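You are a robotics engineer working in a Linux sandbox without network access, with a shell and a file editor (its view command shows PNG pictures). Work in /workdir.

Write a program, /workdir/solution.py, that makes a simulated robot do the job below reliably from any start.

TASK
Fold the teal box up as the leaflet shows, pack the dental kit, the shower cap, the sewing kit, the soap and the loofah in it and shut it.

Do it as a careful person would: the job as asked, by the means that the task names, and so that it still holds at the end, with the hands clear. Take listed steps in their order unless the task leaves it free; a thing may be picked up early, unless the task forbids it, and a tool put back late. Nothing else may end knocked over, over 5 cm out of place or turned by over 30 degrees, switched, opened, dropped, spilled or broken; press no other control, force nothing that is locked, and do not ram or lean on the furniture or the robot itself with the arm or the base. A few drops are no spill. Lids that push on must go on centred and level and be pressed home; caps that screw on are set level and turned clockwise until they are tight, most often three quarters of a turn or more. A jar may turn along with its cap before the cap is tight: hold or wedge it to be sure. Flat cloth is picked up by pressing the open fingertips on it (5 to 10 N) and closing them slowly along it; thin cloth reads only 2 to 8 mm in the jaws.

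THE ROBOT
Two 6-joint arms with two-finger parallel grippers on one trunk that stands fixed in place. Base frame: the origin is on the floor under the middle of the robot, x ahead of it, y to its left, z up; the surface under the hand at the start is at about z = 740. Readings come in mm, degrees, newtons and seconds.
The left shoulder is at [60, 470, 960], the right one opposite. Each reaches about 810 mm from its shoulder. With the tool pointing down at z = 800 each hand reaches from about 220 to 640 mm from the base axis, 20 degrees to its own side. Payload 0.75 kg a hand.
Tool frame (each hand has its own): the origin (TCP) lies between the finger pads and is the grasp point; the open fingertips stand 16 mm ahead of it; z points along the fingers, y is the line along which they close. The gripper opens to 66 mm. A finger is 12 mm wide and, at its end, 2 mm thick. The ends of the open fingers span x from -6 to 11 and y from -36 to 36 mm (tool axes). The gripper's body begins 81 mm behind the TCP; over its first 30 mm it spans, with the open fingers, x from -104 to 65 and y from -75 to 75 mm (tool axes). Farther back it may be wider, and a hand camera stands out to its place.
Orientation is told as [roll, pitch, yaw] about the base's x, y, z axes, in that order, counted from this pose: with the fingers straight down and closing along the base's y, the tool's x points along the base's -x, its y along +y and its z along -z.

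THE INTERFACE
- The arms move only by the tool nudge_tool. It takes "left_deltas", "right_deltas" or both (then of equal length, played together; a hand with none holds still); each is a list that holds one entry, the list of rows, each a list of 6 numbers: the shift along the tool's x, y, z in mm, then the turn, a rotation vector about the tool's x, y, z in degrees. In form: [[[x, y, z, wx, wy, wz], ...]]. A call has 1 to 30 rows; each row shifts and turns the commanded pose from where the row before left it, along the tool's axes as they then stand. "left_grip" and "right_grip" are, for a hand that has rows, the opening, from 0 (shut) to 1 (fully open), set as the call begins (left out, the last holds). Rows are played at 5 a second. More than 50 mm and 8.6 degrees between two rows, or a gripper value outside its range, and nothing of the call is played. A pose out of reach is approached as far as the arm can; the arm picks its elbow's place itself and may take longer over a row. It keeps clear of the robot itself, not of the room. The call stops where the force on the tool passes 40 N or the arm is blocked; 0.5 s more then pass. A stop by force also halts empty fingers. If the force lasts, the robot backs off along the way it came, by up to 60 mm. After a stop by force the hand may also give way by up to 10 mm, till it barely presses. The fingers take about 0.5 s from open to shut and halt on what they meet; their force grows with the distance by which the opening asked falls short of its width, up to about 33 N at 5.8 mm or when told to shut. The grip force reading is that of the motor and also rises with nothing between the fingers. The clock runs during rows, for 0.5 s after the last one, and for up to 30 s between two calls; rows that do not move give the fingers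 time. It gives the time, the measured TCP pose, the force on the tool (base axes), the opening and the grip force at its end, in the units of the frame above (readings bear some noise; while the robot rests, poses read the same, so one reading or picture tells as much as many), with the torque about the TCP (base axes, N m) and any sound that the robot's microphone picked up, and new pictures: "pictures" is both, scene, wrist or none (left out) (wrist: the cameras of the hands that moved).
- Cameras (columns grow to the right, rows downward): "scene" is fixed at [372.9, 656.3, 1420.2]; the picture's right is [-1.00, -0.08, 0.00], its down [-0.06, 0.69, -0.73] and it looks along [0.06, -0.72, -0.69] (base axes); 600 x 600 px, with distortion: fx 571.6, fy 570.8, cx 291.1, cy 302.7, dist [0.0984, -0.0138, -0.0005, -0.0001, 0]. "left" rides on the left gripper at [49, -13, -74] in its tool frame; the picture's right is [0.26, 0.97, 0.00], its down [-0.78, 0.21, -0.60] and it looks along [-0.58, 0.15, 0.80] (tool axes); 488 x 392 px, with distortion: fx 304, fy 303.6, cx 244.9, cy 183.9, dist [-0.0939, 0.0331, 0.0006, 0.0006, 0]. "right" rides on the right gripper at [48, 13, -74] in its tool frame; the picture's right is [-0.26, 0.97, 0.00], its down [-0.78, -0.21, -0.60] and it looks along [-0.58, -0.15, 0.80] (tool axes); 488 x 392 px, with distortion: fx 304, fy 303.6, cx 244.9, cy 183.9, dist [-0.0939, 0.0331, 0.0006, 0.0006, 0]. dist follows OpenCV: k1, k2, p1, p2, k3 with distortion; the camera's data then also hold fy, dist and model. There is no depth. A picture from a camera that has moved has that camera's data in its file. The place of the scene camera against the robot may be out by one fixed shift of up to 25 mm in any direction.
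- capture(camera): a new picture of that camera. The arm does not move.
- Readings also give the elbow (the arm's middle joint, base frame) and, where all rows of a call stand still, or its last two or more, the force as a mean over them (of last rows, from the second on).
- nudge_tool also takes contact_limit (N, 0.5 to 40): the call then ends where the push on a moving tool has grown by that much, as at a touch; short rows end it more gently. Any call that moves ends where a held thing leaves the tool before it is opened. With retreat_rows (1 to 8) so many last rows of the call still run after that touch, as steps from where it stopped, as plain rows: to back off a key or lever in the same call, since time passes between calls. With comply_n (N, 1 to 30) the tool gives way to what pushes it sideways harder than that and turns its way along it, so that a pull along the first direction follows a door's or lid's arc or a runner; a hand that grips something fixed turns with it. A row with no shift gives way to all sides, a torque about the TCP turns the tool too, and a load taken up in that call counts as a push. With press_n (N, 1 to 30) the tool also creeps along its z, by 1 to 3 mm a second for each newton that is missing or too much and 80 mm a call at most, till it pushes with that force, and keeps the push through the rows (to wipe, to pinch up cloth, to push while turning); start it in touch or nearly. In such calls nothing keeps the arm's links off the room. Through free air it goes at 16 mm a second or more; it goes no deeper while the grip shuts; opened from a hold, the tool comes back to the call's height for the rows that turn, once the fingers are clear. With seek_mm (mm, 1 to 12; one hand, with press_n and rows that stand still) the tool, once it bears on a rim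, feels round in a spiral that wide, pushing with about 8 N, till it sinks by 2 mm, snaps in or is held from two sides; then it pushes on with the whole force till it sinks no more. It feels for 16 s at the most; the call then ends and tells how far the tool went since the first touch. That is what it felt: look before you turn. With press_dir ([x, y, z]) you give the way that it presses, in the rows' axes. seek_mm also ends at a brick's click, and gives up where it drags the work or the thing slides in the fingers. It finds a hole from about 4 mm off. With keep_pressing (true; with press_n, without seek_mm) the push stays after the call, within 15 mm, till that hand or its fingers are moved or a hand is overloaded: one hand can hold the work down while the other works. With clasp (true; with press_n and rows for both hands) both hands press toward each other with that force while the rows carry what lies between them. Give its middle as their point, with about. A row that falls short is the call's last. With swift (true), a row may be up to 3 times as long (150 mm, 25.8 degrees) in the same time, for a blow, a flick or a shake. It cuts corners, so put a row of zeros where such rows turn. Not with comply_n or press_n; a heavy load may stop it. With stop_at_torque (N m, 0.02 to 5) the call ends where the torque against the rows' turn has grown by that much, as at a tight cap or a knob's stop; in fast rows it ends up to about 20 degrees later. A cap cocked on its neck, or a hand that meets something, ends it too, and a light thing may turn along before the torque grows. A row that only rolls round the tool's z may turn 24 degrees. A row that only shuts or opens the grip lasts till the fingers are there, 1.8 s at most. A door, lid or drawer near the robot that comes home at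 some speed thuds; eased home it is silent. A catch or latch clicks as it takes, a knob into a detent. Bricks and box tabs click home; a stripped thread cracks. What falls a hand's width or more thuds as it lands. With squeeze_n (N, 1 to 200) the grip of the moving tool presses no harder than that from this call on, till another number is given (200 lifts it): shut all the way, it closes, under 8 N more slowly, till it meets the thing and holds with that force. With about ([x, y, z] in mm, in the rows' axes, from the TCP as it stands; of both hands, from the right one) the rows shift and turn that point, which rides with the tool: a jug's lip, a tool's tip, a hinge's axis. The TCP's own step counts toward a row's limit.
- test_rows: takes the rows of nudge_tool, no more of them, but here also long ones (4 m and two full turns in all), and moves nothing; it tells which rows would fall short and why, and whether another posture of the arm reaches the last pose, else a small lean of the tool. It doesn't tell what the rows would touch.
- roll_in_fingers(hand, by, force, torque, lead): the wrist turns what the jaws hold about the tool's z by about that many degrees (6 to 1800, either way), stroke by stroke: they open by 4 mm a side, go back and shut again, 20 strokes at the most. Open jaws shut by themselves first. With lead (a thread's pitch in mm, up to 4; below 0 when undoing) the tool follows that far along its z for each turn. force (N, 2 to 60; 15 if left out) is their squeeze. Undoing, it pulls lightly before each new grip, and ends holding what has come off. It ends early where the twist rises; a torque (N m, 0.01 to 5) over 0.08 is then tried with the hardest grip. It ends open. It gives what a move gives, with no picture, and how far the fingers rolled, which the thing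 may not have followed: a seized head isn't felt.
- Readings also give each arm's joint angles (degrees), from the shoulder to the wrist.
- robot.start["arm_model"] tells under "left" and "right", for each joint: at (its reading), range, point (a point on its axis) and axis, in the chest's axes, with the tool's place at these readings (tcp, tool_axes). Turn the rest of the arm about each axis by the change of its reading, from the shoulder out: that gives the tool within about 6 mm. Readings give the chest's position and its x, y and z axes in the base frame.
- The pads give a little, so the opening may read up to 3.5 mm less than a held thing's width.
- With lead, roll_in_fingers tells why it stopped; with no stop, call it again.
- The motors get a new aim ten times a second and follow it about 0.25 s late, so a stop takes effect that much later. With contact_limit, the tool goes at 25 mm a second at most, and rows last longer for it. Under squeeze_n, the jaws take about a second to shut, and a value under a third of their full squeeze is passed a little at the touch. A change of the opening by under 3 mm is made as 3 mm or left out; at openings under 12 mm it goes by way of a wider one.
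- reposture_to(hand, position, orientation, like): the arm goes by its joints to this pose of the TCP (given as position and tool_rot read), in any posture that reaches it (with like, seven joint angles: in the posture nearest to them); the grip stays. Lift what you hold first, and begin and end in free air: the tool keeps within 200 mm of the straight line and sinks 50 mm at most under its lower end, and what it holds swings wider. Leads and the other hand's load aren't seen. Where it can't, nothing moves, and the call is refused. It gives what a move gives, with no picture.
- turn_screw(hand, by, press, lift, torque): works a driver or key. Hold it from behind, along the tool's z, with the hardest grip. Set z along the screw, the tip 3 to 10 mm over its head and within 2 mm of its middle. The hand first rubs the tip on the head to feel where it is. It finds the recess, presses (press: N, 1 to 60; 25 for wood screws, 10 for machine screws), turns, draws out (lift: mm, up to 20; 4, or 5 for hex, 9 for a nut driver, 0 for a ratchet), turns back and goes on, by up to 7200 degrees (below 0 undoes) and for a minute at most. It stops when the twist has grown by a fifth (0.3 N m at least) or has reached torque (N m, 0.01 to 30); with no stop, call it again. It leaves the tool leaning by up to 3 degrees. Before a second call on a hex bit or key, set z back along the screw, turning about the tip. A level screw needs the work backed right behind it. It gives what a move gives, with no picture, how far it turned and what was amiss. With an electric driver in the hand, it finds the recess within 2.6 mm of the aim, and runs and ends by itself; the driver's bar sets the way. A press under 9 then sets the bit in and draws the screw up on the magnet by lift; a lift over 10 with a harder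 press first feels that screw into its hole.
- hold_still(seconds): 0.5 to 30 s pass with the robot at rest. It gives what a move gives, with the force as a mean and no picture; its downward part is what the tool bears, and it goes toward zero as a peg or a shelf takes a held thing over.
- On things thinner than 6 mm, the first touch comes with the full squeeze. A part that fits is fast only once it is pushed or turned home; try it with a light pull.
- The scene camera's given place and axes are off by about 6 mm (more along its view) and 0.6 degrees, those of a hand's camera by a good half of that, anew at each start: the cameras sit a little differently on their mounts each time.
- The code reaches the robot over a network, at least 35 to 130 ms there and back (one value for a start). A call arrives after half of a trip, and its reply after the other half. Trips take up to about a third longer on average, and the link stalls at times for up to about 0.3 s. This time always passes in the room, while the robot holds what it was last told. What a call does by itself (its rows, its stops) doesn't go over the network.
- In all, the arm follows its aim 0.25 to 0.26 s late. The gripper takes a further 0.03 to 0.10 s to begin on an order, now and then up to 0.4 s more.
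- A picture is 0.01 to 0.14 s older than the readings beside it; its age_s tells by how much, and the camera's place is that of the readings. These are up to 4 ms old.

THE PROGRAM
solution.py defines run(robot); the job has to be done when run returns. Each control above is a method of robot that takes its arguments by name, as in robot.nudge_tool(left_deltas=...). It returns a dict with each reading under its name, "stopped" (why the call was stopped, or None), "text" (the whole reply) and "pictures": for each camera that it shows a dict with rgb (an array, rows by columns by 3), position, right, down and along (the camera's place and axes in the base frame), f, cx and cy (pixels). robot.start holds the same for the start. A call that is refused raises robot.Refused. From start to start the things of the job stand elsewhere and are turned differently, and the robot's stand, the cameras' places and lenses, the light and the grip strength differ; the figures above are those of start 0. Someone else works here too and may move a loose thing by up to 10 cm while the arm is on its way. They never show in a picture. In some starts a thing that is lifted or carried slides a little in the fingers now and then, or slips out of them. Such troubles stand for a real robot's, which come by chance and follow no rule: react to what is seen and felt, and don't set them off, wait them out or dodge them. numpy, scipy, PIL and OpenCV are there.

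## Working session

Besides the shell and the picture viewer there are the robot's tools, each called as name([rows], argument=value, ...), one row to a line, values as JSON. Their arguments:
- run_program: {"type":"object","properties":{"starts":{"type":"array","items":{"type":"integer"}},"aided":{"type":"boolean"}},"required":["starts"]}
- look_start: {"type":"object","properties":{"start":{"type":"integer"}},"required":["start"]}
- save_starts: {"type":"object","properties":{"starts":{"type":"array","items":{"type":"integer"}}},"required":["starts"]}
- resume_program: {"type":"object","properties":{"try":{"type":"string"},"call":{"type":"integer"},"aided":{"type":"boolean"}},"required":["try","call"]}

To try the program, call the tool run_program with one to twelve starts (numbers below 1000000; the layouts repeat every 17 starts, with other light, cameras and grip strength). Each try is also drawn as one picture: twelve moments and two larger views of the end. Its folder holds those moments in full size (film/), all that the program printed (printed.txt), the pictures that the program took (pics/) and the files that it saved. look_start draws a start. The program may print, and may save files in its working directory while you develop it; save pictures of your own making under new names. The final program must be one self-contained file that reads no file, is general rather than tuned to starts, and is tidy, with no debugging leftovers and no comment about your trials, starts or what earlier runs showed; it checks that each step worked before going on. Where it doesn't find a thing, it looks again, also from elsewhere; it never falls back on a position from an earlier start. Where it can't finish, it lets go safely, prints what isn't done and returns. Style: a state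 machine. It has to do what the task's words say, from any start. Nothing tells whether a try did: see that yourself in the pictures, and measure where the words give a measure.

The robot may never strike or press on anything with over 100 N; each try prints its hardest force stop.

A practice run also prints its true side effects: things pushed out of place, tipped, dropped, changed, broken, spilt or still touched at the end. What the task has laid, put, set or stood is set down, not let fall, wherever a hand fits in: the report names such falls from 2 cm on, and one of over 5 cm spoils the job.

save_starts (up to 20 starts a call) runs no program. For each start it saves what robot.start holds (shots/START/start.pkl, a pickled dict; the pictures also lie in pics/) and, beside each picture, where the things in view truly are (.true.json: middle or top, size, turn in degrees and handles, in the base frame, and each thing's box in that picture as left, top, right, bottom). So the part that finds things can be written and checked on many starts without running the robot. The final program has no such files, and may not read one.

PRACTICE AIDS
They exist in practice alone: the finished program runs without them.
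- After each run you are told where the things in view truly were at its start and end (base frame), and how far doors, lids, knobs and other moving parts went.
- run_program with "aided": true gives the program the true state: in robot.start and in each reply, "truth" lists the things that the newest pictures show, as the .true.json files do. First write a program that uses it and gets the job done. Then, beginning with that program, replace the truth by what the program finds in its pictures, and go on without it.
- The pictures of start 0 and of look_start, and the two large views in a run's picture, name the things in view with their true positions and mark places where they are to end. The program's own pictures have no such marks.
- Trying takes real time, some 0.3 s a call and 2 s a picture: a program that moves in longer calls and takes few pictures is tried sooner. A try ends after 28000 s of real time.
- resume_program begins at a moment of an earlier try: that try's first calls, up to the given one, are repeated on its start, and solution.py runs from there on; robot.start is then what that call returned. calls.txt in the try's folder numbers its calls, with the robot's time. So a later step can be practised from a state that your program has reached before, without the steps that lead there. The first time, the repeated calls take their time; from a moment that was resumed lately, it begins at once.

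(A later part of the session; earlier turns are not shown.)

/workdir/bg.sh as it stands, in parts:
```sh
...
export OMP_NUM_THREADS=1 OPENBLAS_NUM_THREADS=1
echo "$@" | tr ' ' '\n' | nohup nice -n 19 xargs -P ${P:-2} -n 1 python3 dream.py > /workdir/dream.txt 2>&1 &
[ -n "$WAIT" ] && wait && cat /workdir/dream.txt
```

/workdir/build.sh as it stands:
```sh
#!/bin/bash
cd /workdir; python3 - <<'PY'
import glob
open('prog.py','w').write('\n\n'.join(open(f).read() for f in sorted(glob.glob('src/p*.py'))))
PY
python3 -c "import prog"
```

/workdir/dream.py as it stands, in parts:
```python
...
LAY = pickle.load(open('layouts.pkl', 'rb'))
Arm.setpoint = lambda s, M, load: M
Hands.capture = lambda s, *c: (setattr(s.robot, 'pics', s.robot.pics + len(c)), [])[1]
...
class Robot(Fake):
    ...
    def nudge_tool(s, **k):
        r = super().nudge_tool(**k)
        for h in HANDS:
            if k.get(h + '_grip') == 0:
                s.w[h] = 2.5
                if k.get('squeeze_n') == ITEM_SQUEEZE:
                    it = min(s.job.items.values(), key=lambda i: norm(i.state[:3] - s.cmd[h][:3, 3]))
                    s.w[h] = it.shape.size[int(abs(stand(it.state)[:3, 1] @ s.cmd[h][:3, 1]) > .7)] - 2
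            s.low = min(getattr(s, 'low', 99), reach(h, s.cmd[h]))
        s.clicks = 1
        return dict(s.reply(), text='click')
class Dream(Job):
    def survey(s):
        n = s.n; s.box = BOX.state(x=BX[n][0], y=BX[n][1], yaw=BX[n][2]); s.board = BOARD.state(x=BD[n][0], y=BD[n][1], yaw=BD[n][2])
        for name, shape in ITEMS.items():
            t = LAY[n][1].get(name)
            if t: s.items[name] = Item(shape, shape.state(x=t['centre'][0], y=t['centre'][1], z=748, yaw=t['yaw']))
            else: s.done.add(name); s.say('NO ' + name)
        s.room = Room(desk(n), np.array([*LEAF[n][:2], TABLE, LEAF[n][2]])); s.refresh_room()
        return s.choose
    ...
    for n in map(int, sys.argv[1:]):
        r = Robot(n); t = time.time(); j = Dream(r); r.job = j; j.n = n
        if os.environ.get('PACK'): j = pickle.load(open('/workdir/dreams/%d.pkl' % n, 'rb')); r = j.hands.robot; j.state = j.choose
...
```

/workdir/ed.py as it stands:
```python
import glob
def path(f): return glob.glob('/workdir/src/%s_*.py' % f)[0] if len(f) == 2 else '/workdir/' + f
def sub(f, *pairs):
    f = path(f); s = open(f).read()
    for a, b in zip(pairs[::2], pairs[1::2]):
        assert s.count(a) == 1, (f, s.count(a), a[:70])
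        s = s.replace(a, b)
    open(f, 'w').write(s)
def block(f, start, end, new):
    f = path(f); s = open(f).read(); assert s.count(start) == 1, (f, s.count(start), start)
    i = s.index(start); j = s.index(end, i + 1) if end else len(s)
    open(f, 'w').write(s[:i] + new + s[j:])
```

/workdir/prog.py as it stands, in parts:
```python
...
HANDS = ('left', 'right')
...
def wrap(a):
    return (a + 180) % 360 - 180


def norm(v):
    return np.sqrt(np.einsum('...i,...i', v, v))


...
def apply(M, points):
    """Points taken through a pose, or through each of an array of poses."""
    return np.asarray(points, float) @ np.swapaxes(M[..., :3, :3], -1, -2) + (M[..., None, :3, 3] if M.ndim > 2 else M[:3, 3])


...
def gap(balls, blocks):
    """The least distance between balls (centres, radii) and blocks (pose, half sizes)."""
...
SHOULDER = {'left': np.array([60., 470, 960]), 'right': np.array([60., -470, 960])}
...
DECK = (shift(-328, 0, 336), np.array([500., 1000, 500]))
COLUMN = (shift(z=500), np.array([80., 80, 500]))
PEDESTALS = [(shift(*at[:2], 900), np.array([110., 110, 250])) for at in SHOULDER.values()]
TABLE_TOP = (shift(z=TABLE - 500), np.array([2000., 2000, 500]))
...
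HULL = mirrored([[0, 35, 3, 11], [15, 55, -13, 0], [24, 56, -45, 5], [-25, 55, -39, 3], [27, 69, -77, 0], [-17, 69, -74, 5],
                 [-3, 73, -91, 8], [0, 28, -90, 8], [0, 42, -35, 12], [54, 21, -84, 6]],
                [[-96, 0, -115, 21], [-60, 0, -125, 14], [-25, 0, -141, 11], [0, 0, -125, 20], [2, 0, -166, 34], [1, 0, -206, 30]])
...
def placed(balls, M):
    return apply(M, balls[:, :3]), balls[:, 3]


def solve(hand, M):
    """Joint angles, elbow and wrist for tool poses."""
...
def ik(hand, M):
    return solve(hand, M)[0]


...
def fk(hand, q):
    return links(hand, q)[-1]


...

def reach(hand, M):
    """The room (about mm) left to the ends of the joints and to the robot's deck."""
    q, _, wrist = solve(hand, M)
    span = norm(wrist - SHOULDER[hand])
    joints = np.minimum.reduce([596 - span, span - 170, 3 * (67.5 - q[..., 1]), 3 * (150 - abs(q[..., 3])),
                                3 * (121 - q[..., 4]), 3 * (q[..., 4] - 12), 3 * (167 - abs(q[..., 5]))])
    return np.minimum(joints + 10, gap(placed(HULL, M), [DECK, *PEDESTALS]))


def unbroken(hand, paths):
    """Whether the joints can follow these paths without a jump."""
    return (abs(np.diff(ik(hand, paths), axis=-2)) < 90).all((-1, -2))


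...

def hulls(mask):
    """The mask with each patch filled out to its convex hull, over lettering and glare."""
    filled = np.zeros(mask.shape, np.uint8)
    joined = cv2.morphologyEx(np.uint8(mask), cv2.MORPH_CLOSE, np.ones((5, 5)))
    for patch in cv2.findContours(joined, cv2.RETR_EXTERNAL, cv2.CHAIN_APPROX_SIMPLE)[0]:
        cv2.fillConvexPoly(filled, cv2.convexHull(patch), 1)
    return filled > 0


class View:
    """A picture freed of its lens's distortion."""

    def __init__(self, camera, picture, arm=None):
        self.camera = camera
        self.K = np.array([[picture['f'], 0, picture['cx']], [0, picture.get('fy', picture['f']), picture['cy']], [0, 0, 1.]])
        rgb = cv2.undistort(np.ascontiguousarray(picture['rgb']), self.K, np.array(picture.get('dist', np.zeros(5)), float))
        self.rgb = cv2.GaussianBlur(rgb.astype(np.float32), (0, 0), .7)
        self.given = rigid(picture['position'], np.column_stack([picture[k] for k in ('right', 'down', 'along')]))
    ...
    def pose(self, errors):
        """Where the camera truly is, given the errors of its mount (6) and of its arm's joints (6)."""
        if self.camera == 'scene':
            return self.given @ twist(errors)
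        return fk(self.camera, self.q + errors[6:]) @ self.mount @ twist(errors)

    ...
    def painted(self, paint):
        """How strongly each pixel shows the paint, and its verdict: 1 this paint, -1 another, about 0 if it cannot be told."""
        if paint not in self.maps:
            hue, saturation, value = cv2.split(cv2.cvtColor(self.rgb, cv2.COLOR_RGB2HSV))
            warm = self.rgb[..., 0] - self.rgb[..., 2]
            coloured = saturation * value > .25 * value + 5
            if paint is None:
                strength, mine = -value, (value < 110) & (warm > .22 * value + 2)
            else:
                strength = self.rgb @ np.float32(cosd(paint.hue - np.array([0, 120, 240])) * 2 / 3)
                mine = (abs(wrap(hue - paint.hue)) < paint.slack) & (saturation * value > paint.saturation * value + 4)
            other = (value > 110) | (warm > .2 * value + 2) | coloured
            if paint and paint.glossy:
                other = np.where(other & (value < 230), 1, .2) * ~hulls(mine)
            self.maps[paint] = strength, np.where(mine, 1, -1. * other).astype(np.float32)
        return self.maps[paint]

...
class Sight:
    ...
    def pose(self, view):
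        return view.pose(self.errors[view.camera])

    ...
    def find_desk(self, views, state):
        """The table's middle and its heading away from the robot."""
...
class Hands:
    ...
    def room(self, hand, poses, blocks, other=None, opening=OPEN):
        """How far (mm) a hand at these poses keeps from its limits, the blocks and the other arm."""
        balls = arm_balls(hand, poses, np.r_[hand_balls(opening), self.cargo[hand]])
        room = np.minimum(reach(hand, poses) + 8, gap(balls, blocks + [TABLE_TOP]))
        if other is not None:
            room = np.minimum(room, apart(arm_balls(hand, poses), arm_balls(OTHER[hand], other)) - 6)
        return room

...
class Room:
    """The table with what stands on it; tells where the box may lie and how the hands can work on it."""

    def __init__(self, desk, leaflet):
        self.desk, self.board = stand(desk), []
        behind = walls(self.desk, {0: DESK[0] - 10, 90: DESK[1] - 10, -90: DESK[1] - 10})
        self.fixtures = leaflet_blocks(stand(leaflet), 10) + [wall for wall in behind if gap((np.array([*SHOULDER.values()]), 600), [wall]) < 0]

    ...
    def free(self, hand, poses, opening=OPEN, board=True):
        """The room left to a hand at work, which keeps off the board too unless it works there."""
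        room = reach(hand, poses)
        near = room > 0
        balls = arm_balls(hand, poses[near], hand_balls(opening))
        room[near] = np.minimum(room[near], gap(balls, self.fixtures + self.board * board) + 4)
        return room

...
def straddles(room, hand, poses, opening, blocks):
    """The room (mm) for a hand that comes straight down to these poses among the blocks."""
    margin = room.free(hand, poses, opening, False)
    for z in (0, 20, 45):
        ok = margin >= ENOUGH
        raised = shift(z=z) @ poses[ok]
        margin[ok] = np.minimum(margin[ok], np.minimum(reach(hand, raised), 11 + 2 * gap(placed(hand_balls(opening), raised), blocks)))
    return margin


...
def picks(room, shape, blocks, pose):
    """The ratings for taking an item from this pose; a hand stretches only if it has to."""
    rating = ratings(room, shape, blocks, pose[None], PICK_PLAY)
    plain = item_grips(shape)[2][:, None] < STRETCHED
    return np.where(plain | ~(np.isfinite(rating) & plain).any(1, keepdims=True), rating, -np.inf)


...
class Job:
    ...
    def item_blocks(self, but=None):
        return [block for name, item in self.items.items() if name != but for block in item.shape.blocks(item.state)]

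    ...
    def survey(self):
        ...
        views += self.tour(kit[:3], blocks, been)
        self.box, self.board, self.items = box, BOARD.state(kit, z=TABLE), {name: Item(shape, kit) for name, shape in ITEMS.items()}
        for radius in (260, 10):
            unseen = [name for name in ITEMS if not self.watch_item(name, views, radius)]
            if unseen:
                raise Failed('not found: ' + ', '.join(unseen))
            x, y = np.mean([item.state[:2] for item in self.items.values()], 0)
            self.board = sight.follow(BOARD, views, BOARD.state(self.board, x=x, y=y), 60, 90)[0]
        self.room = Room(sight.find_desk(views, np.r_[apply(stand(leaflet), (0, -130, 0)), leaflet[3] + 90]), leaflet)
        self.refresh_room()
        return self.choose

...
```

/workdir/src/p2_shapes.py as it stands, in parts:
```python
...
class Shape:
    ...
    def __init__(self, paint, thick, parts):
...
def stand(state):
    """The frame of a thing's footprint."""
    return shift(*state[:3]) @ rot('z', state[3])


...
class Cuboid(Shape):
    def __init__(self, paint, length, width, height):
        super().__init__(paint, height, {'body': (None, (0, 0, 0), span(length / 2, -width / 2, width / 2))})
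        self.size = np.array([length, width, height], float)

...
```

```bash
cd /workdir && python3 - <<'E'
from ed import *
block('p1','def reach(hand, M):','def unbroken(','''def reach(hand, M, offsets):
    """The room (about mm) left to the ends of the joints and to the robot's body, for an arm whose joints are off by the offsets."""
    q, _, wrist = solve(hand, M)
    q, span = q - offsets, norm(wrist - SHOULDER[hand])
    joints = np.minimum.reduce([596 - span, span - 170, 3 * (67.5 - q[..., 1]), 3 * (150 - abs(q[..., 3])),
                                3 * (121 - q[..., 4]), 3 * (q[..., 4] - 12), 3 * (167 - abs(q[..., 5]))])
    body = np.array(gap(placed(HULL, M), BODY) + 8)
    near = (joints > -10) & (body > 0) & (body < 60)
    body[near] = np.minimum(body[near], gap(placed(HULL, fk(hand, q[near])), BODY))
    return np.minimum(joints + 10, body)


''')
sub('p1','PEDESTALS = [(shift','BODY = [DECK] + [(shift')
sub('p4','reach(hand, poses) + 8','reach(hand, poses, self.arm[hand].offsets) + 8')
sub('p6','''    def __init__(self, desk, leaflet):
        self.desk, self.board = stand(desk), []''','''    def __init__(self, desk, leaflet, offsets):
        self.desk, self.board, self.offsets = stand(desk), [], offsets''','room = reach(hand, poses)','room = reach(hand, poses, self.offsets[hand])')
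sub('p7','reach(hand, raised)','reach(hand, raised, room.offsets[hand])')
sub('p8','''        self.room = Room(sight.find_desk(views, np.r_[apply(stand(leaflet), (0, -130, 0)), leaflet[3] + 90]), leaflet)
''','''        desk = sight.find_desk(views, np.r_[apply(stand(leaflet), (0, -130, 0)), leaflet[3] + 90])
        self.room = Room(desk, leaflet, {h: arm.offsets for h, arm in hands.arm.items()})
''')
sub('dream.py','LEAF[n][2]])); s.refresh','LEAF[n][2]]), s.offs); s.refresh','''        n = s.n; s.box''','''        rng = np.random.default_rng(s.n); s.offs = {h: rng.uniform(-1, 1, 6) * [1.4, .3, .4, 2.7, 3.3, 3.5] * (s.n > 16) for h in HANDS}
        for h in HANDS: s.hands.arm[h].offsets = s.offs[h]; s.hands.arm[h].aim = s.hands.arm[h].pose()
        n = s.n % 17; s.box''','Arm.setpoint = lambda s, M, load: M','Arm.setpoint = lambda s, M, load: fk(s.name, ik(s.name, M) - s.offsets)','reach(h, s.cmd[h]))','reach(h, s.cmd[h], 0))','r = Robot(n);','r = Robot(n % 17);',
'''s.cmd[h][:3, 3]))''','''s.job.hands.arm[h].aim[:3, 3]))''')
block('p3','def hulls(mask):','class View','''def hulls(mask):
    """The mask with each patch filled out to its convex hull, over lettering."""
    filled = np.zeros(mask.shape, np.uint8)
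    joined = cv2.morphologyEx(np.uint8(mask), cv2.MORPH_CLOSE, np.ones((5, 5)))
    for patch in cv2.findContours(joined, cv2.RETR_EXTERNAL, cv2.CHAIN_APPROX_SIMPLE)[0]:
        cv2.fillConvexPoly(filled, cv2.convexHull(patch), 1)
    return filled > 0


def grown(seeds, mask):
    """The seeds with those patches of the mask that consist of them to a good part."""
    _, labels = cv2.connectedComponents(np.uint8(seeds | mask), connectivity=4)
    share = np.bincount(labels.ravel(), seeds.ravel()) / np.maximum(np.bincount(labels.ravel()), 1)
    return seeds | (share > .12)[labels]


''')
sub('p3','''            if paint and paint.glossy:
''','''            if paint and paint.glossy:
                mine = grown(mine, (abs(wrap(hue - paint.hue)) < paint.slack) & (saturation > paint.saturation * np.interp(value, (170, 220), (1, .4))))
''')
E
./build.sh; python3 vi.py 077_start1 077_start5 077_start16 076_start2 076_start15 | cut -c1-260; cat > /tmp/a.py <<'E'
import sys; sys.path.insert(0,'/workdir')
from dream import *
import __main__; __main__.Dream=Dream; __main__.Robot=Robot
for n in range(17):
    r=Robot(n); j=Dream(r); j.n=n; j.log=[]; j.survey(); out=[]
    for name,(shape,st) in j.items.items():
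        o=[]
        for blocks in (j.item_blocks(name),[]):
            p=picks(j.room,shape,blocks,stand(st))[...,0]; o.append('/'.join('%d'%np.isfinite(x).sum() for x in p))
        out.append('%s %s (%s)'%(name[:2],*o))
    if n not in (0,1,4,7,15): print(n,'  '.join(out))
E
python3 /tmp/a.py
```

```text
537 shower cap 24 left
557 shower cap 25 left
077_start1 close 11 seen 11 err50/90 [0.8 0.9] yaw [0.3 0.4] quad 0 bad []
077_start1 far 35 seen 27 err50/90 [1.8 4.7] yaw [0.2 1.1] quad 0 bad [(69, 'so', 7, 0), (537, 'sh', 15, 3), (557, 'sh', 15, 0)]
627 loofah 12 right
077_start5 close 6 seen 5 err50/90 [1.5 4.8] yaw [0.2 0.6] quad 0 bad []
077_start5 far 52 seen 45 err50/90 [1.4 3. ] yaw [0.3 1.6] quad 1 bad [(131, 'so', 4, 10), (408, 'sh', 7, 1), (573, 'lo', 8, 2)]
534 shower cap 16 right
077_start16 close 8 seen 7 err50/90 [ 3.1 12.6] yaw [0.5 6. ] quad 1 bad [(534, 'sh', 24, 13)]
077_start16 far 43 seen 37 err50/90 [2.5 5.1] yaw [0.5 1. ] quad 0 bad []
119 shower cap 0 right
508 shower cap 5 right
550 loofah 17 left
076_start2 close 23 seen 21 err50/90 [0.7 2.7] yaw [0.3 0.4] quad 0 bad []
076_start2 far 73 seen 68 err50/90 [1.6 3.4] yaw [0.3 1.7] quad 1 bad [(470, 'lo', 6, 15), (550, 'lo', 19, 13)]
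076_start15 close 8 seen 8 err50/90 [3.  3.2] yaw [0.6 0.6] quad 0 bad []
076_start15 far 15 seen 11 err50/90 [3.8 4.8] yaw [0.5 1. ] quad 0 bad []
2 de 4/0 (4/0)  sh 4/14 (4/14)  se 0/6 (0/6)  so 2/26 (2/26)  lo 0/20 (0/20)
3 de 0/8 (0/8)  sh 0/4 (0/4)  se 0/24 (0/24)  so 1/3 (1/3)  lo 2/21 (2/22)
5 de 0/8 (0/8)  sh 0/2 (0/2)  se 0/17 (0/17)  so 2/2 (2/2)  lo 3/17 (3/17)
6 de 2/18 (2/18)  sh 4/6 (4/6)  se 8/2 (8/2)  so 2/3 (2/4)  lo 4/1 (4/1)
8 de 16/0 (16/0)  sh 3/4 (3/4)  se 0/3 (0/3)  so 2/20 (2/20)  lo 0/22 (0/22)
9 de 18/0 (18/0)  sh 8/2 (8/2)  se 4/6 (4/6)  so 16/12 (16/12)  lo 4/20 (4/20)
10 de 0/4 (0/4)  sh 2/5 (2/5)  se 0/2 (0/2)  so 0/3 (0/3)  lo 0/2 (0/2)
11 de 0/8 (0/8)  sh 0/2 (0/2)  se 0/15 (0/15)  so 1/2 (1/2)  lo 1/15 (1/15)
12 de 2/0 (2/0)  sh 2/2 (2/2)  se 4/2 (4/2)  so 4/0 (4/0)  lo 6/0 (6/0)
13 de 16/0 (16/0)  sh 3/2 (3/2)  se 0/0 (0/0)  so 4/8 (4/8)  lo 0/6 (0/6)
14 de 6/0 (6/0)  sh 6/6 (6/6)  se 2/2 (2/2)  so 4/20 (4/20)  lo 0/14 (0/14)
16 de 2/0 (2/0)  sh 4/4 (4/4)  se 0/6 (0/6)  so 6/20 (6/20)  lo 0/24 (0/24)
```

```bash
cd /workdir && wc -l src/* && cat build.sh && cat cfg.json && cat bg.sh
```

```text
   214 src/p1_geometry.py
   181 src/p2_shapes.py
   203 src/p3_vision.py
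   230 src/p4_motion.py
   211 src/p5_strokes.py
   361 src/p6_plan.py
   113 src/p7_pack.py
   538 src/p8_job.py
  2051 total
#!/bin/bash
cd /workdir; python3 - <<'PY'
import glob
open('prog.py','w').write('\n\n'.join(open(f).read() for f in sorted(glob.glob('src/p*.py'))))
PY
python3 -c "import prog"
{"troubles": 4, "folds": 3, "real": 3000}#!/bin/bash
# bg.sh layouts... : dream in the background (2 at a time) from a frozen copy; results in /workdir/dream.txt
mkdir -p /tmp/dr && cp /workdir/{prog,dream,fake,world}.py /workdir/layouts.pkl /tmp/dr/ && cd /tmp/dr || exit 1
export OMP_NUM_THREADS=1 OPENBLAS_NUM_THREADS=1
echo "$@" | tr ' ' '\n' | nohup nice -n 19 xargs -P ${P:-2} -n 1 python3 dream.py > /workdir/dream.txt 2>&1 &
[ -n "$WAIT" ] && wait && cat /workdir/dream.txt
```

```bash
cd /workdir && cat src/p1_geometry.py src/p2_shapes.py
```

```text
"""Folds the teal mailer box, packs the five sundries into it and shuts it.

Lengths are in mm, angles in degrees, forces in N. Poses are 4x4 matrices.
"""
import contextlib
import itertools
from collections import namedtuple

import cv2
import numpy as np
from scipy.ndimage import map_coordinates
from scipy.sparse import csgraph, csr_matrix
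from scipy.spatial import cKDTree
from scipy.spatial.transform import Rotation

TABLE = 740.0
HANDS = ('left', 'right')
OTHER = {'left': 'right', 'right': 'left'}


class Failed(Exception):
    """A step did not work out."""


class Hopeless(Failed):
    """Trying again would not help."""


class Blocked(Failed):
    """A move was stopped or fell short."""


# ------------------------------------------------------------------ geometry

inv = np.linalg.inv


def sind(a):
    return np.sin(np.radians(a))


def cosd(a):
    return np.cos(np.radians(a))


def atand(y, x):
    return np.degrees(np.arctan2(y, x))


def wrap(a):
    return (a + 180) % 360 - 180


def norm(v):
    return np.sqrt(np.einsum('...i,...i', v, v))


def grid(*axes):
    return np.stack(np.meshgrid(*axes, indexing='ij'), -1).reshape(-1, len(axes)).astype(float)


def rot(axis, deg):
    """A turn, or an array of them, about 'x', 'y' or 'z'."""
    i, j = {'x': (1, 2), 'y': (2, 0), 'z': (0, 1)}[axis]
    M = np.zeros(np.shape(deg) + (4, 4)) + np.eye(4)
    M[..., i, i] = M[..., j, j] = cosd(deg)
    M[..., j, i] = sind(deg)
    M[..., i, j] = -M[..., j, i]
    return M


def shift(x=0., y=0., z=0.):
    """A shift, or an array of them."""
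    M = np.zeros(np.broadcast(x, y, z).shape + (4, 4)) + np.eye(4)
    M[..., 0, 3], M[..., 1, 3], M[..., 2, 3] = x, y, z
    return M


def rigid(position, axes):
    M = shift(*position)
    M[:3, :3] = axes
    return M


def twist(v):
    """The pose made of a shift and a rotation vector."""
    return rigid(v[:3], Rotation.from_rotvec(v[3:6], degrees=True).as_matrix())


def untwist(M):
    return np.r_[M[:3, 3], Rotation.from_matrix(M[:3, :3]).as_rotvec(degrees=True)]


def apply(M, points):
    """Points taken through a pose, or through each of an array of poses."""
    return np.asarray(points, float) @ np.swapaxes(M[..., :3, :3], -1, -2) + (M[..., None, :3, 3] if M.ndim > 2 else M[:3, 3])


def line(A, B, mm=25., deg=6., least=1):
    """Poses from A (left out) to B in equal steps."""
    d = untwist(inv(A) @ B)
    n = max(least, int(np.ceil(max(norm(d[:3]) / mm, norm(d[3:]) / deg) - 1e-9)))
    return [A @ twist(d * (i + 1) / n) for i in range(n)]


def gap(balls, blocks):
    """The least distance between balls (centres, radii) and blocks (pose, half sizes)."""
    centres, radii = balls
    least = np.full(centres.shape[:-2], 99.)
    for pose, half in blocks:
        d = abs((centres - pose[:3, 3]) @ pose[:3, :3]) - half
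        deepest = np.maximum(np.maximum(d[..., 0], d[..., 1]), d[..., 2])
        least = np.minimum(least, (np.where(deepest < 0, deepest, norm(np.maximum(d, 0))) - radii).min(-1))
    return least


# ------------------------------------------------------------------ the arms

SHOULDER = {'left': np.array([60., 470, 960]), 'right': np.array([60., -470, 960])}
UPPER_ARM, FOREARM, HAND, ELBOW_SET = 305.9, 300.0, 199.7, 11.3
TIP, OPEN = 16.0, 66.0
DOWN = np.diag([-1., 1., -1., 1.])
DECK = (shift(-328, 0, 336), np.array([500., 1000, 500]))
COLUMN = (shift(z=500), np.array([80., 80, 500]))
BODY = [DECK] + [(shift(*at[:2], 900), np.array([110., 110, 250])) for at in SHOULDER.values()]
TABLE_TOP = (shift(z=TABLE - 500), np.array([2000., 2000, 500]))


def mirrored(balls, middle):
    return np.r_[balls, np.multiply(balls, [1, -1, 1, 1]), middle].astype(float)


# Balls (x, y, z, radius in the tool frame) over the hull that the robot keeps clear of itself.
HULL = mirrored([[0, 35, 3, 11], [15, 55, -13, 0], [24, 56, -45, 5], [-25, 55, -39, 3], [27, 69, -77, 0], [-17, 69, -74, 5],
                 [-3, 73, -91, 8], [0, 28, -90, 8], [0, 42, -35, 12], [54, 21, -84, 6]],
                [[-96, 0, -115, 21], [-60, 0, -125, 14], [-25, 0, -141, 11], [0, 0, -125, 20], [2, 0, -166, 34], [1, 0, -206, 30]])


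def hand_balls(opening):
    """Balls over the hand itself at this opening."""
    w = opening / 2
    return mirrored([[0, w + 2, 7, 7], [0, w + 4, -12, 11], [0, w + 8, -35, 17], [0, w + 12, -58, 23], [0, 60, -90, 17],
                     [0, 28, -92, 18], [46, 13, -88, 19]],
                    [[-86, 0, -120, 28], [-45, 0, -125, 22], [0, 0, -125, 38], [0, 0, -165, 36], [0, 0, -205, 42]])


def placed(balls, M):
    return apply(M, balls[:, :3]), balls[:, 3]


def solve(hand, M):
    """Joint angles, elbow and wrist for tool poses."""
    wrist = M[..., :3, 3] - HAND * M[..., :3, 2]
    w = wrist - SHOULDER[hand]
    head = np.arctan2(w[..., 1], w[..., 0])
    bend = np.arccos(np.clip((norm(w) ** 2 - UPPER_ARM ** 2 - FOREARM ** 2) / (2 * UPPER_ARM * FOREARM), -1, 1))
    up = np.arctan2(norm(w[..., :2]), w[..., 2]) - np.arctan2(FOREARM * np.sin(bend), UPPER_ARM + FOREARM * np.cos(bend))
    c, s = np.cos(head)[..., None], np.sin(head)[..., None]
    elbow = SHOULDER[hand] + UPPER_ARM * np.concatenate([np.sin(up)[..., None] * c, np.sin(up)[..., None] * s, np.cos(up)[..., None]], -1)
    out, Y = c * M[..., 0, :3] + s * M[..., 1, :3], c * M[..., 1, :3] - s * M[..., 0, :3]
    c, s = np.cos(up + bend)[..., None], np.sin(up + bend)[..., None]
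    X, Z = c * out - s * M[..., 2, :3], s * out + c * M[..., 2, :3]
    q = np.stack([head, up, bend, np.arctan2(Y[..., 2], X[..., 2]), np.arccos(np.clip(Z[..., 2], -1, 1)), np.arctan2(Z[..., 1], -Z[..., 0])], -1)
    return np.degrees(q) + [0, -ELBOW_SET, ELBOW_SET, 0, 0, 0], elbow, wrist


def ik(hand, M):
    return solve(hand, M)[0]


def links(hand, q):
    """The frames of waist, elbow, forearm, wrist and tool at these joint angles."""
    q = np.moveaxis(np.asarray(q, float), -1, 0)
    waist = shift(*SHOULDER[hand]) @ rot('z', q[0])
    elbow = waist @ rot('y', q[1] + ELBOW_SET) @ shift(z=UPPER_ARM)
    fore = elbow @ rot('y', q[2] - ELBOW_SET) @ shift(z=FOREARM) @ rot('z', q[3])
    wrist = fore @ rot('y', q[4])
    return waist, elbow, fore, wrist, wrist @ rot('z', q[5]) @ shift(z=HAND)


def fk(hand, q):
    return links(hand, q)[-1]


def arm_balls(hand, M, balls=HULL):
    """Balls over hand, forearm and upper arm."""
    _, elbow, wrist = solve(hand, M)
    t = np.arange(1, 7)[:, None] / 6
    fore = wrist[..., None, :] + t * (elbow - wrist)[..., None, :]
    upper = elbow[..., None, :] + t[:4] * (SHOULDER[hand] - elbow)[..., None, :]
    return np.concatenate([apply(M, balls[:, :3]), fore, upper], -2), np.r_[balls[:, 3], [33] * 5, 48, [38] * 4]


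def reach(hand, M, offsets):
    """The room (about mm) left to the ends of the joints and to the robot's body, for an arm whose joints are off by the offsets."""
    q, _, wrist = solve(hand, M)
    q, span = q - offsets, norm(wrist - SHOULDER[hand])
    joints = np.minimum.reduce([596 - span, span - 170, 3 * (67.5 - q[..., 1]), 3 * (150 - abs(q[..., 3])),
                                3 * (121 - q[..., 4]), 3 * (q[..., 4] - 12), 3 * (167 - abs(q[..., 5]))])
    body = np.array(gap(placed(HULL, M), BODY) + 8)
    near = (joints > -10) & (body > 0) & (body < 60)
    body[near] = np.minimum(body[near], gap(placed(HULL, fk(hand, q[near])), BODY))
    return np.minimum(joints + 10, body)


def unbroken(hand, paths):
    """Whether the joints can follow these paths without a jump."""
    return (abs(np.diff(ik(hand, paths), axis=-2)) < 90).all((-1, -2))


def apart(first, second):
    """The room between two sets of balls, less what the robot keeps between its arms."""
    (A, a), (B, b) = first, second
    return (norm(A[..., :, None, :] - B[..., None, :, :]) - a[:, None] - b).min((-1, -2)) - 10
# ------------------------------------------------------------------ the things

class Shape:
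    """Convex slabs on hinges. Each part: (parent, hinge point and heading, outline when all lie flat).

    A state holds x, y, z, yaw, the tilt about the first hinge, and one angle for each hinged part.
    """

    def __init__(self, paint, thick, parts):
        self.paint, self.thick, self.names = paint, thick, list(parts)
        self.parents = [self.names.index(p) if p else None for p, _, _ in parts.values()]
        self.hinges = np.array([shift(x, y, thick / 2) @ rot('z', a) for _, (x, y, a), _ in parts.values()])
        self.unhinge = inv(self.hinges)
        self.outlines = [cv2.convexHull(np.float32(o))[:, 0].astype(float) for _, _, o in parts.values()]
        self.sides = np.zeros((len(parts), max(map(len, self.outlines)), 3))
        rim = []
        for k, outline in enumerate(self.outlines):
            for i, (a, b) in enumerate(zip(outline, np.roll(outline, -1, 0))):
                length = norm(b - a)
                out = np.array([b[1] - a[1], a[0] - b[0]]) / length
                self.sides[k, i] = *out, -out @ a
                n = int((length - 4) / min(8, np.ptp(outline, axis=0).max() / 12))
                rim += [[k, *(a + (b - a) * t), z, *out, 0] for t in (np.arange(n) + 1) / (n + 1) for z in (0, thick)]
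        rim = np.array(rim)
        self.part, self.rim, self.outward = rim[:, 0].astype(int), rim[:, 1:4], rim[:, 4:]

    def index(self, name):
        """Where a state holds this value or the angle of this part."""
        return (['x', 'y', 'z', 'yaw', 'tilt'] + self.names[1:]).index(name)

    def state(self, base=None, **values):
        s = np.r_[0, 0, TABLE, np.zeros(len(self.names) + 1)] if base is None else base.copy()
        for name, value in values.items():
            s[self.index(name)] = value
        return s

    def modes(self, **sigmas):
        """Ways in which a state may be off, each by its own amount."""
        return [self.state(0 * self.state(), **{name: sigma}) for name, sigma in sigmas.items()]

    def frames(self, state):
        """For each part, the pose that takes it from the flat pattern to its place."""
        F = self.hinges @ rot('y', -state[4:]) @ self.unhinge
        F[0] = stand(state) @ F[0]
        for k, parent in enumerate(self.parents[1:], 1):
            F[k] = F[parent] @ F[k]
        return F

    def crease(self, state, name):
        """The frame of a part's crease: on the parent's lower face, x across it and out, z up."""
        k = self.names.index(name)
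        return self.frames(state)[self.parents[k]] @ self.hinges[k] @ shift(z=-self.thick / 2)

    def blocks(self, state, skip=()):
        return [(F @ shift(*(o.min(0) + o.max(0)) / 2, self.thick / 2), np.r_[np.ptp(o, axis=0), self.thick] / 2)
                for F, o, name in zip(self.frames(state), self.outlines, self.names) if name not in skip]

    def rim_points(self, frames):
        return np.einsum('nij,nj->ni', frames[self.part, :3, :3], self.rim) + frames[self.part, :3, 3]

    def covers(self, frames, eye, rays):
        """Which of the rays from the eye meet the shape."""
        start = np.einsum('kji,kj->ki', frames[:, :3, :3], eye - frames[:, :3, 3])[:, None]
        way = rays @ frames[:, :3, :3]
        far = (self.thick / 2 - start[..., 2:]) / (way[..., 2:] + 1e-12)
        hit = start + far * way
        hit[..., 2] = 1
        return (((hit @ np.swapaxes(self.sides, 1, 2)).max(-1) <= 0) & (far[..., 0] > 0)).any(0)

    def silhouette(self, frames, eye):
        """The rim points at which the eye sees the paint end: their numbers, and the way out across the line of sight."""
        R, points = frames[self.part, :3, :3], self.rim_points(frames)
        side, face = np.einsum('nij,nj->ni', R, self.outward), R[..., 2] * np.sign(self.rim[:, 2:] - 1e-3)
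        sight = points - eye
        n = np.flatnonzero((sight * face).sum(1) <= 0)
        out = across(np.cross(side[n], face[n]), sight[n], side[n])
        free = ~self.covers(frames, eye, sight[n] + 4 * out)
        return n[free], out[free]


def across(edges, sight, sides):
    """Unit vectors square to edges and to the lines of sight, toward the given sides."""
    out = np.cross(edges, sight)
    return out * (np.sign((out * sides).sum(1)) / (norm(out) + 1e-9))[:, None]


def stand(state):
    """The frame of a thing's footprint."""
    return shift(*state[:3]) @ rot('z', state[3])


def carried(state, old, new):
    """A state that goes along with another thing's move on the table."""
    return np.r_[apply(stand(new) @ inv(stand(old)), state[:3])[:2], state[2], state[3] + new[3] - old[3], state[4:]]


def unplaced(state):
    """A state in the frame of its own footprint."""
    return np.r_[np.zeros(4), state[4:]]


def span(x, y0, y1, x1=None):
    """An outline from y0 to y1 that reaches x to both sides (x1 at the far end)."""
    return [(-x, y0), (x, y0), (x1 or x, y1), (-(x1 or x), y1)]


class Cuboid(Shape):
    def __init__(self, paint, length, width, height):
        super().__init__(paint, height, {'body': (None, (0, 0, 0), span(length / 2, -width / 2, width / 2))})
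        self.size = np.array([length, width, height], float)

    def silhouette(self, frames, eye):
        """The foot of the sides that the eye sees and, since these may lie in shadow, the whole rim of the top."""
        sight, side = self.rim_points(frames) - eye, self.outward @ frames[0, :3, :3].T
        n = np.flatnonzero((self.rim[:, 2] > 0) | ((sight * side).sum(1) < 0))
        return n, across(np.cross(side[n], [0, 0, 1]), sight[n], side[n])


def blank():
    """The box's pattern: x to the right, y toward the lid, the origin under the middle of the base."""
    parts = {'base': (None, (0, 86.5, -90), span(101.5, -86.5, 86.5)),
             'front': ('base', (0, -86.5, -90), span(101.5, -86.5, -137.6)),
             'top': ('front', (0, -137.6, -90), span(98.5, -137.6, -144.4)),
             'inner': ('top', (0, -144.4, -90), span(98.5, -144.4, -194.3, 96.5)),
             'back': ('base', (0, 86.5, 90), span(101.5, 86.5, 137.6)),
             'lid': ('back', (0, 137.6, 90), span(97.5, 137.6, 300.7)),
             'flap': ('lid', (0, 300.7, 90), span(92, 300.7, 344, 80))}
    for name, s in (('right', 1), ('left', -1)):
        parts[name] = ('base', (101.5 * s, 0, 90 - 90 * s), [(x * s, y) for x in (101.5, 153) for y in (-83, 83)])
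        for end, e in (('front', -1), ('back', 1)):
            outline = ((104.5, 83), (151, 83), (151, 122), (141, 143), (104.5, 143))
            parts[f'{name}_{end}_ear'] = (name, (101.5 * s, 83 * e, 90 * e), [(x * s, y * e) for x, y in outline])
        outline = ((97, 143), (105, 144), (118, 156), (131, 173), (140.3, 190), (140.3, 277), (97, 294.5))
        parts[f'{name}_wing'] = ('lid', (97 * s, 233, 90 - 90 * s), [(x * s, y) for x, y in outline])
    return Shape(Paint(183, 22, .22, False), 3., parts)


def bends(state, locked):
    """The ways in which the creases of the box in this state may be off."""
    bent = {name: 8 for name in BOX.names[1:]
            if name not in locked and abs(state[BOX.index(name.split('_')[0] if 'ear' in name else name)]) > 5}
    linked = []
    if 20 < state[BOX.index('top')] + state[BOX.index('inner')] < 140:
        linked.append(BOX.modes(top=15, inner=-15))
    if state[4]:
        linked.append(BOX.modes(tilt=bent.pop('back', 8), back=8))
    elif 'back' in bent:
        bent.setdefault('lid', 3)
    return BOX.modes(**bent) + list(map(sum, linked))


# A hue, how far it may be off, the least saturation, and whether it is a small glossy pack's.
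Paint = namedtuple('Paint', 'hue slack saturation glossy', defaults=[True])

BOX = blank()
BOARD = Cuboid(None, 180, 240, 8)
ITEMS = {'dental kit': Cuboid(Paint(219, 16, .3), 150, 28, 20),
         'shower cap': Cuboid(Paint(346, 22, .2), 50, 46, 20),
         'sewing kit': Cuboid(Paint(270, 25, .2), 56, 40, 17),
         'soap': Cuboid(Paint(103, 30, .22), 54, 40, 19),
         'loofah': Cuboid(Paint(30, 14, .55), 56, 38, 22)}

# The leaflet's face, with points on it that lie in its teal drawings and between them.
LEAFLET_FACE = shift(y=-96.5) @ rot('x', 60)
LEAFLET_PAINT = Paint(165, 42, .1, False)
LEAFLET_INK = [(x + d, y) for x, y in ((-101, 48), (101, 30), (101, 62), (-152, 142), (-54, 130), (52, 126), (152, 143),
                                       (-152, 218), (-52, 227), (52, 226), (152, 228)) for d in (-14, 14)]
LEAFLET_PAPER = [(x, y) for x in (-180, -25, 40, 170) for y in (25, 70)] + [(x, y) for x in (-100, 0, 100) for y in (115, 190, 280)]


DESK = np.array([415., 700.])


def walls(pose, distances):
    """Blocks for walls round a point, at a distance for each heading."""
    return [(pose @ rot('z', heading) @ shift(far + 500), np.array([500., 2000, 2000])) for heading, far in distances.items()]


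def leaflet_blocks(pose, slack):
    return [(pose @ LEAFLET_FACE @ shift(y=150), np.array([210., 150, 0]) + slack),
            (pose @ shift(y=55, z=130), np.array([210., 42, 130]) + slack)]
```

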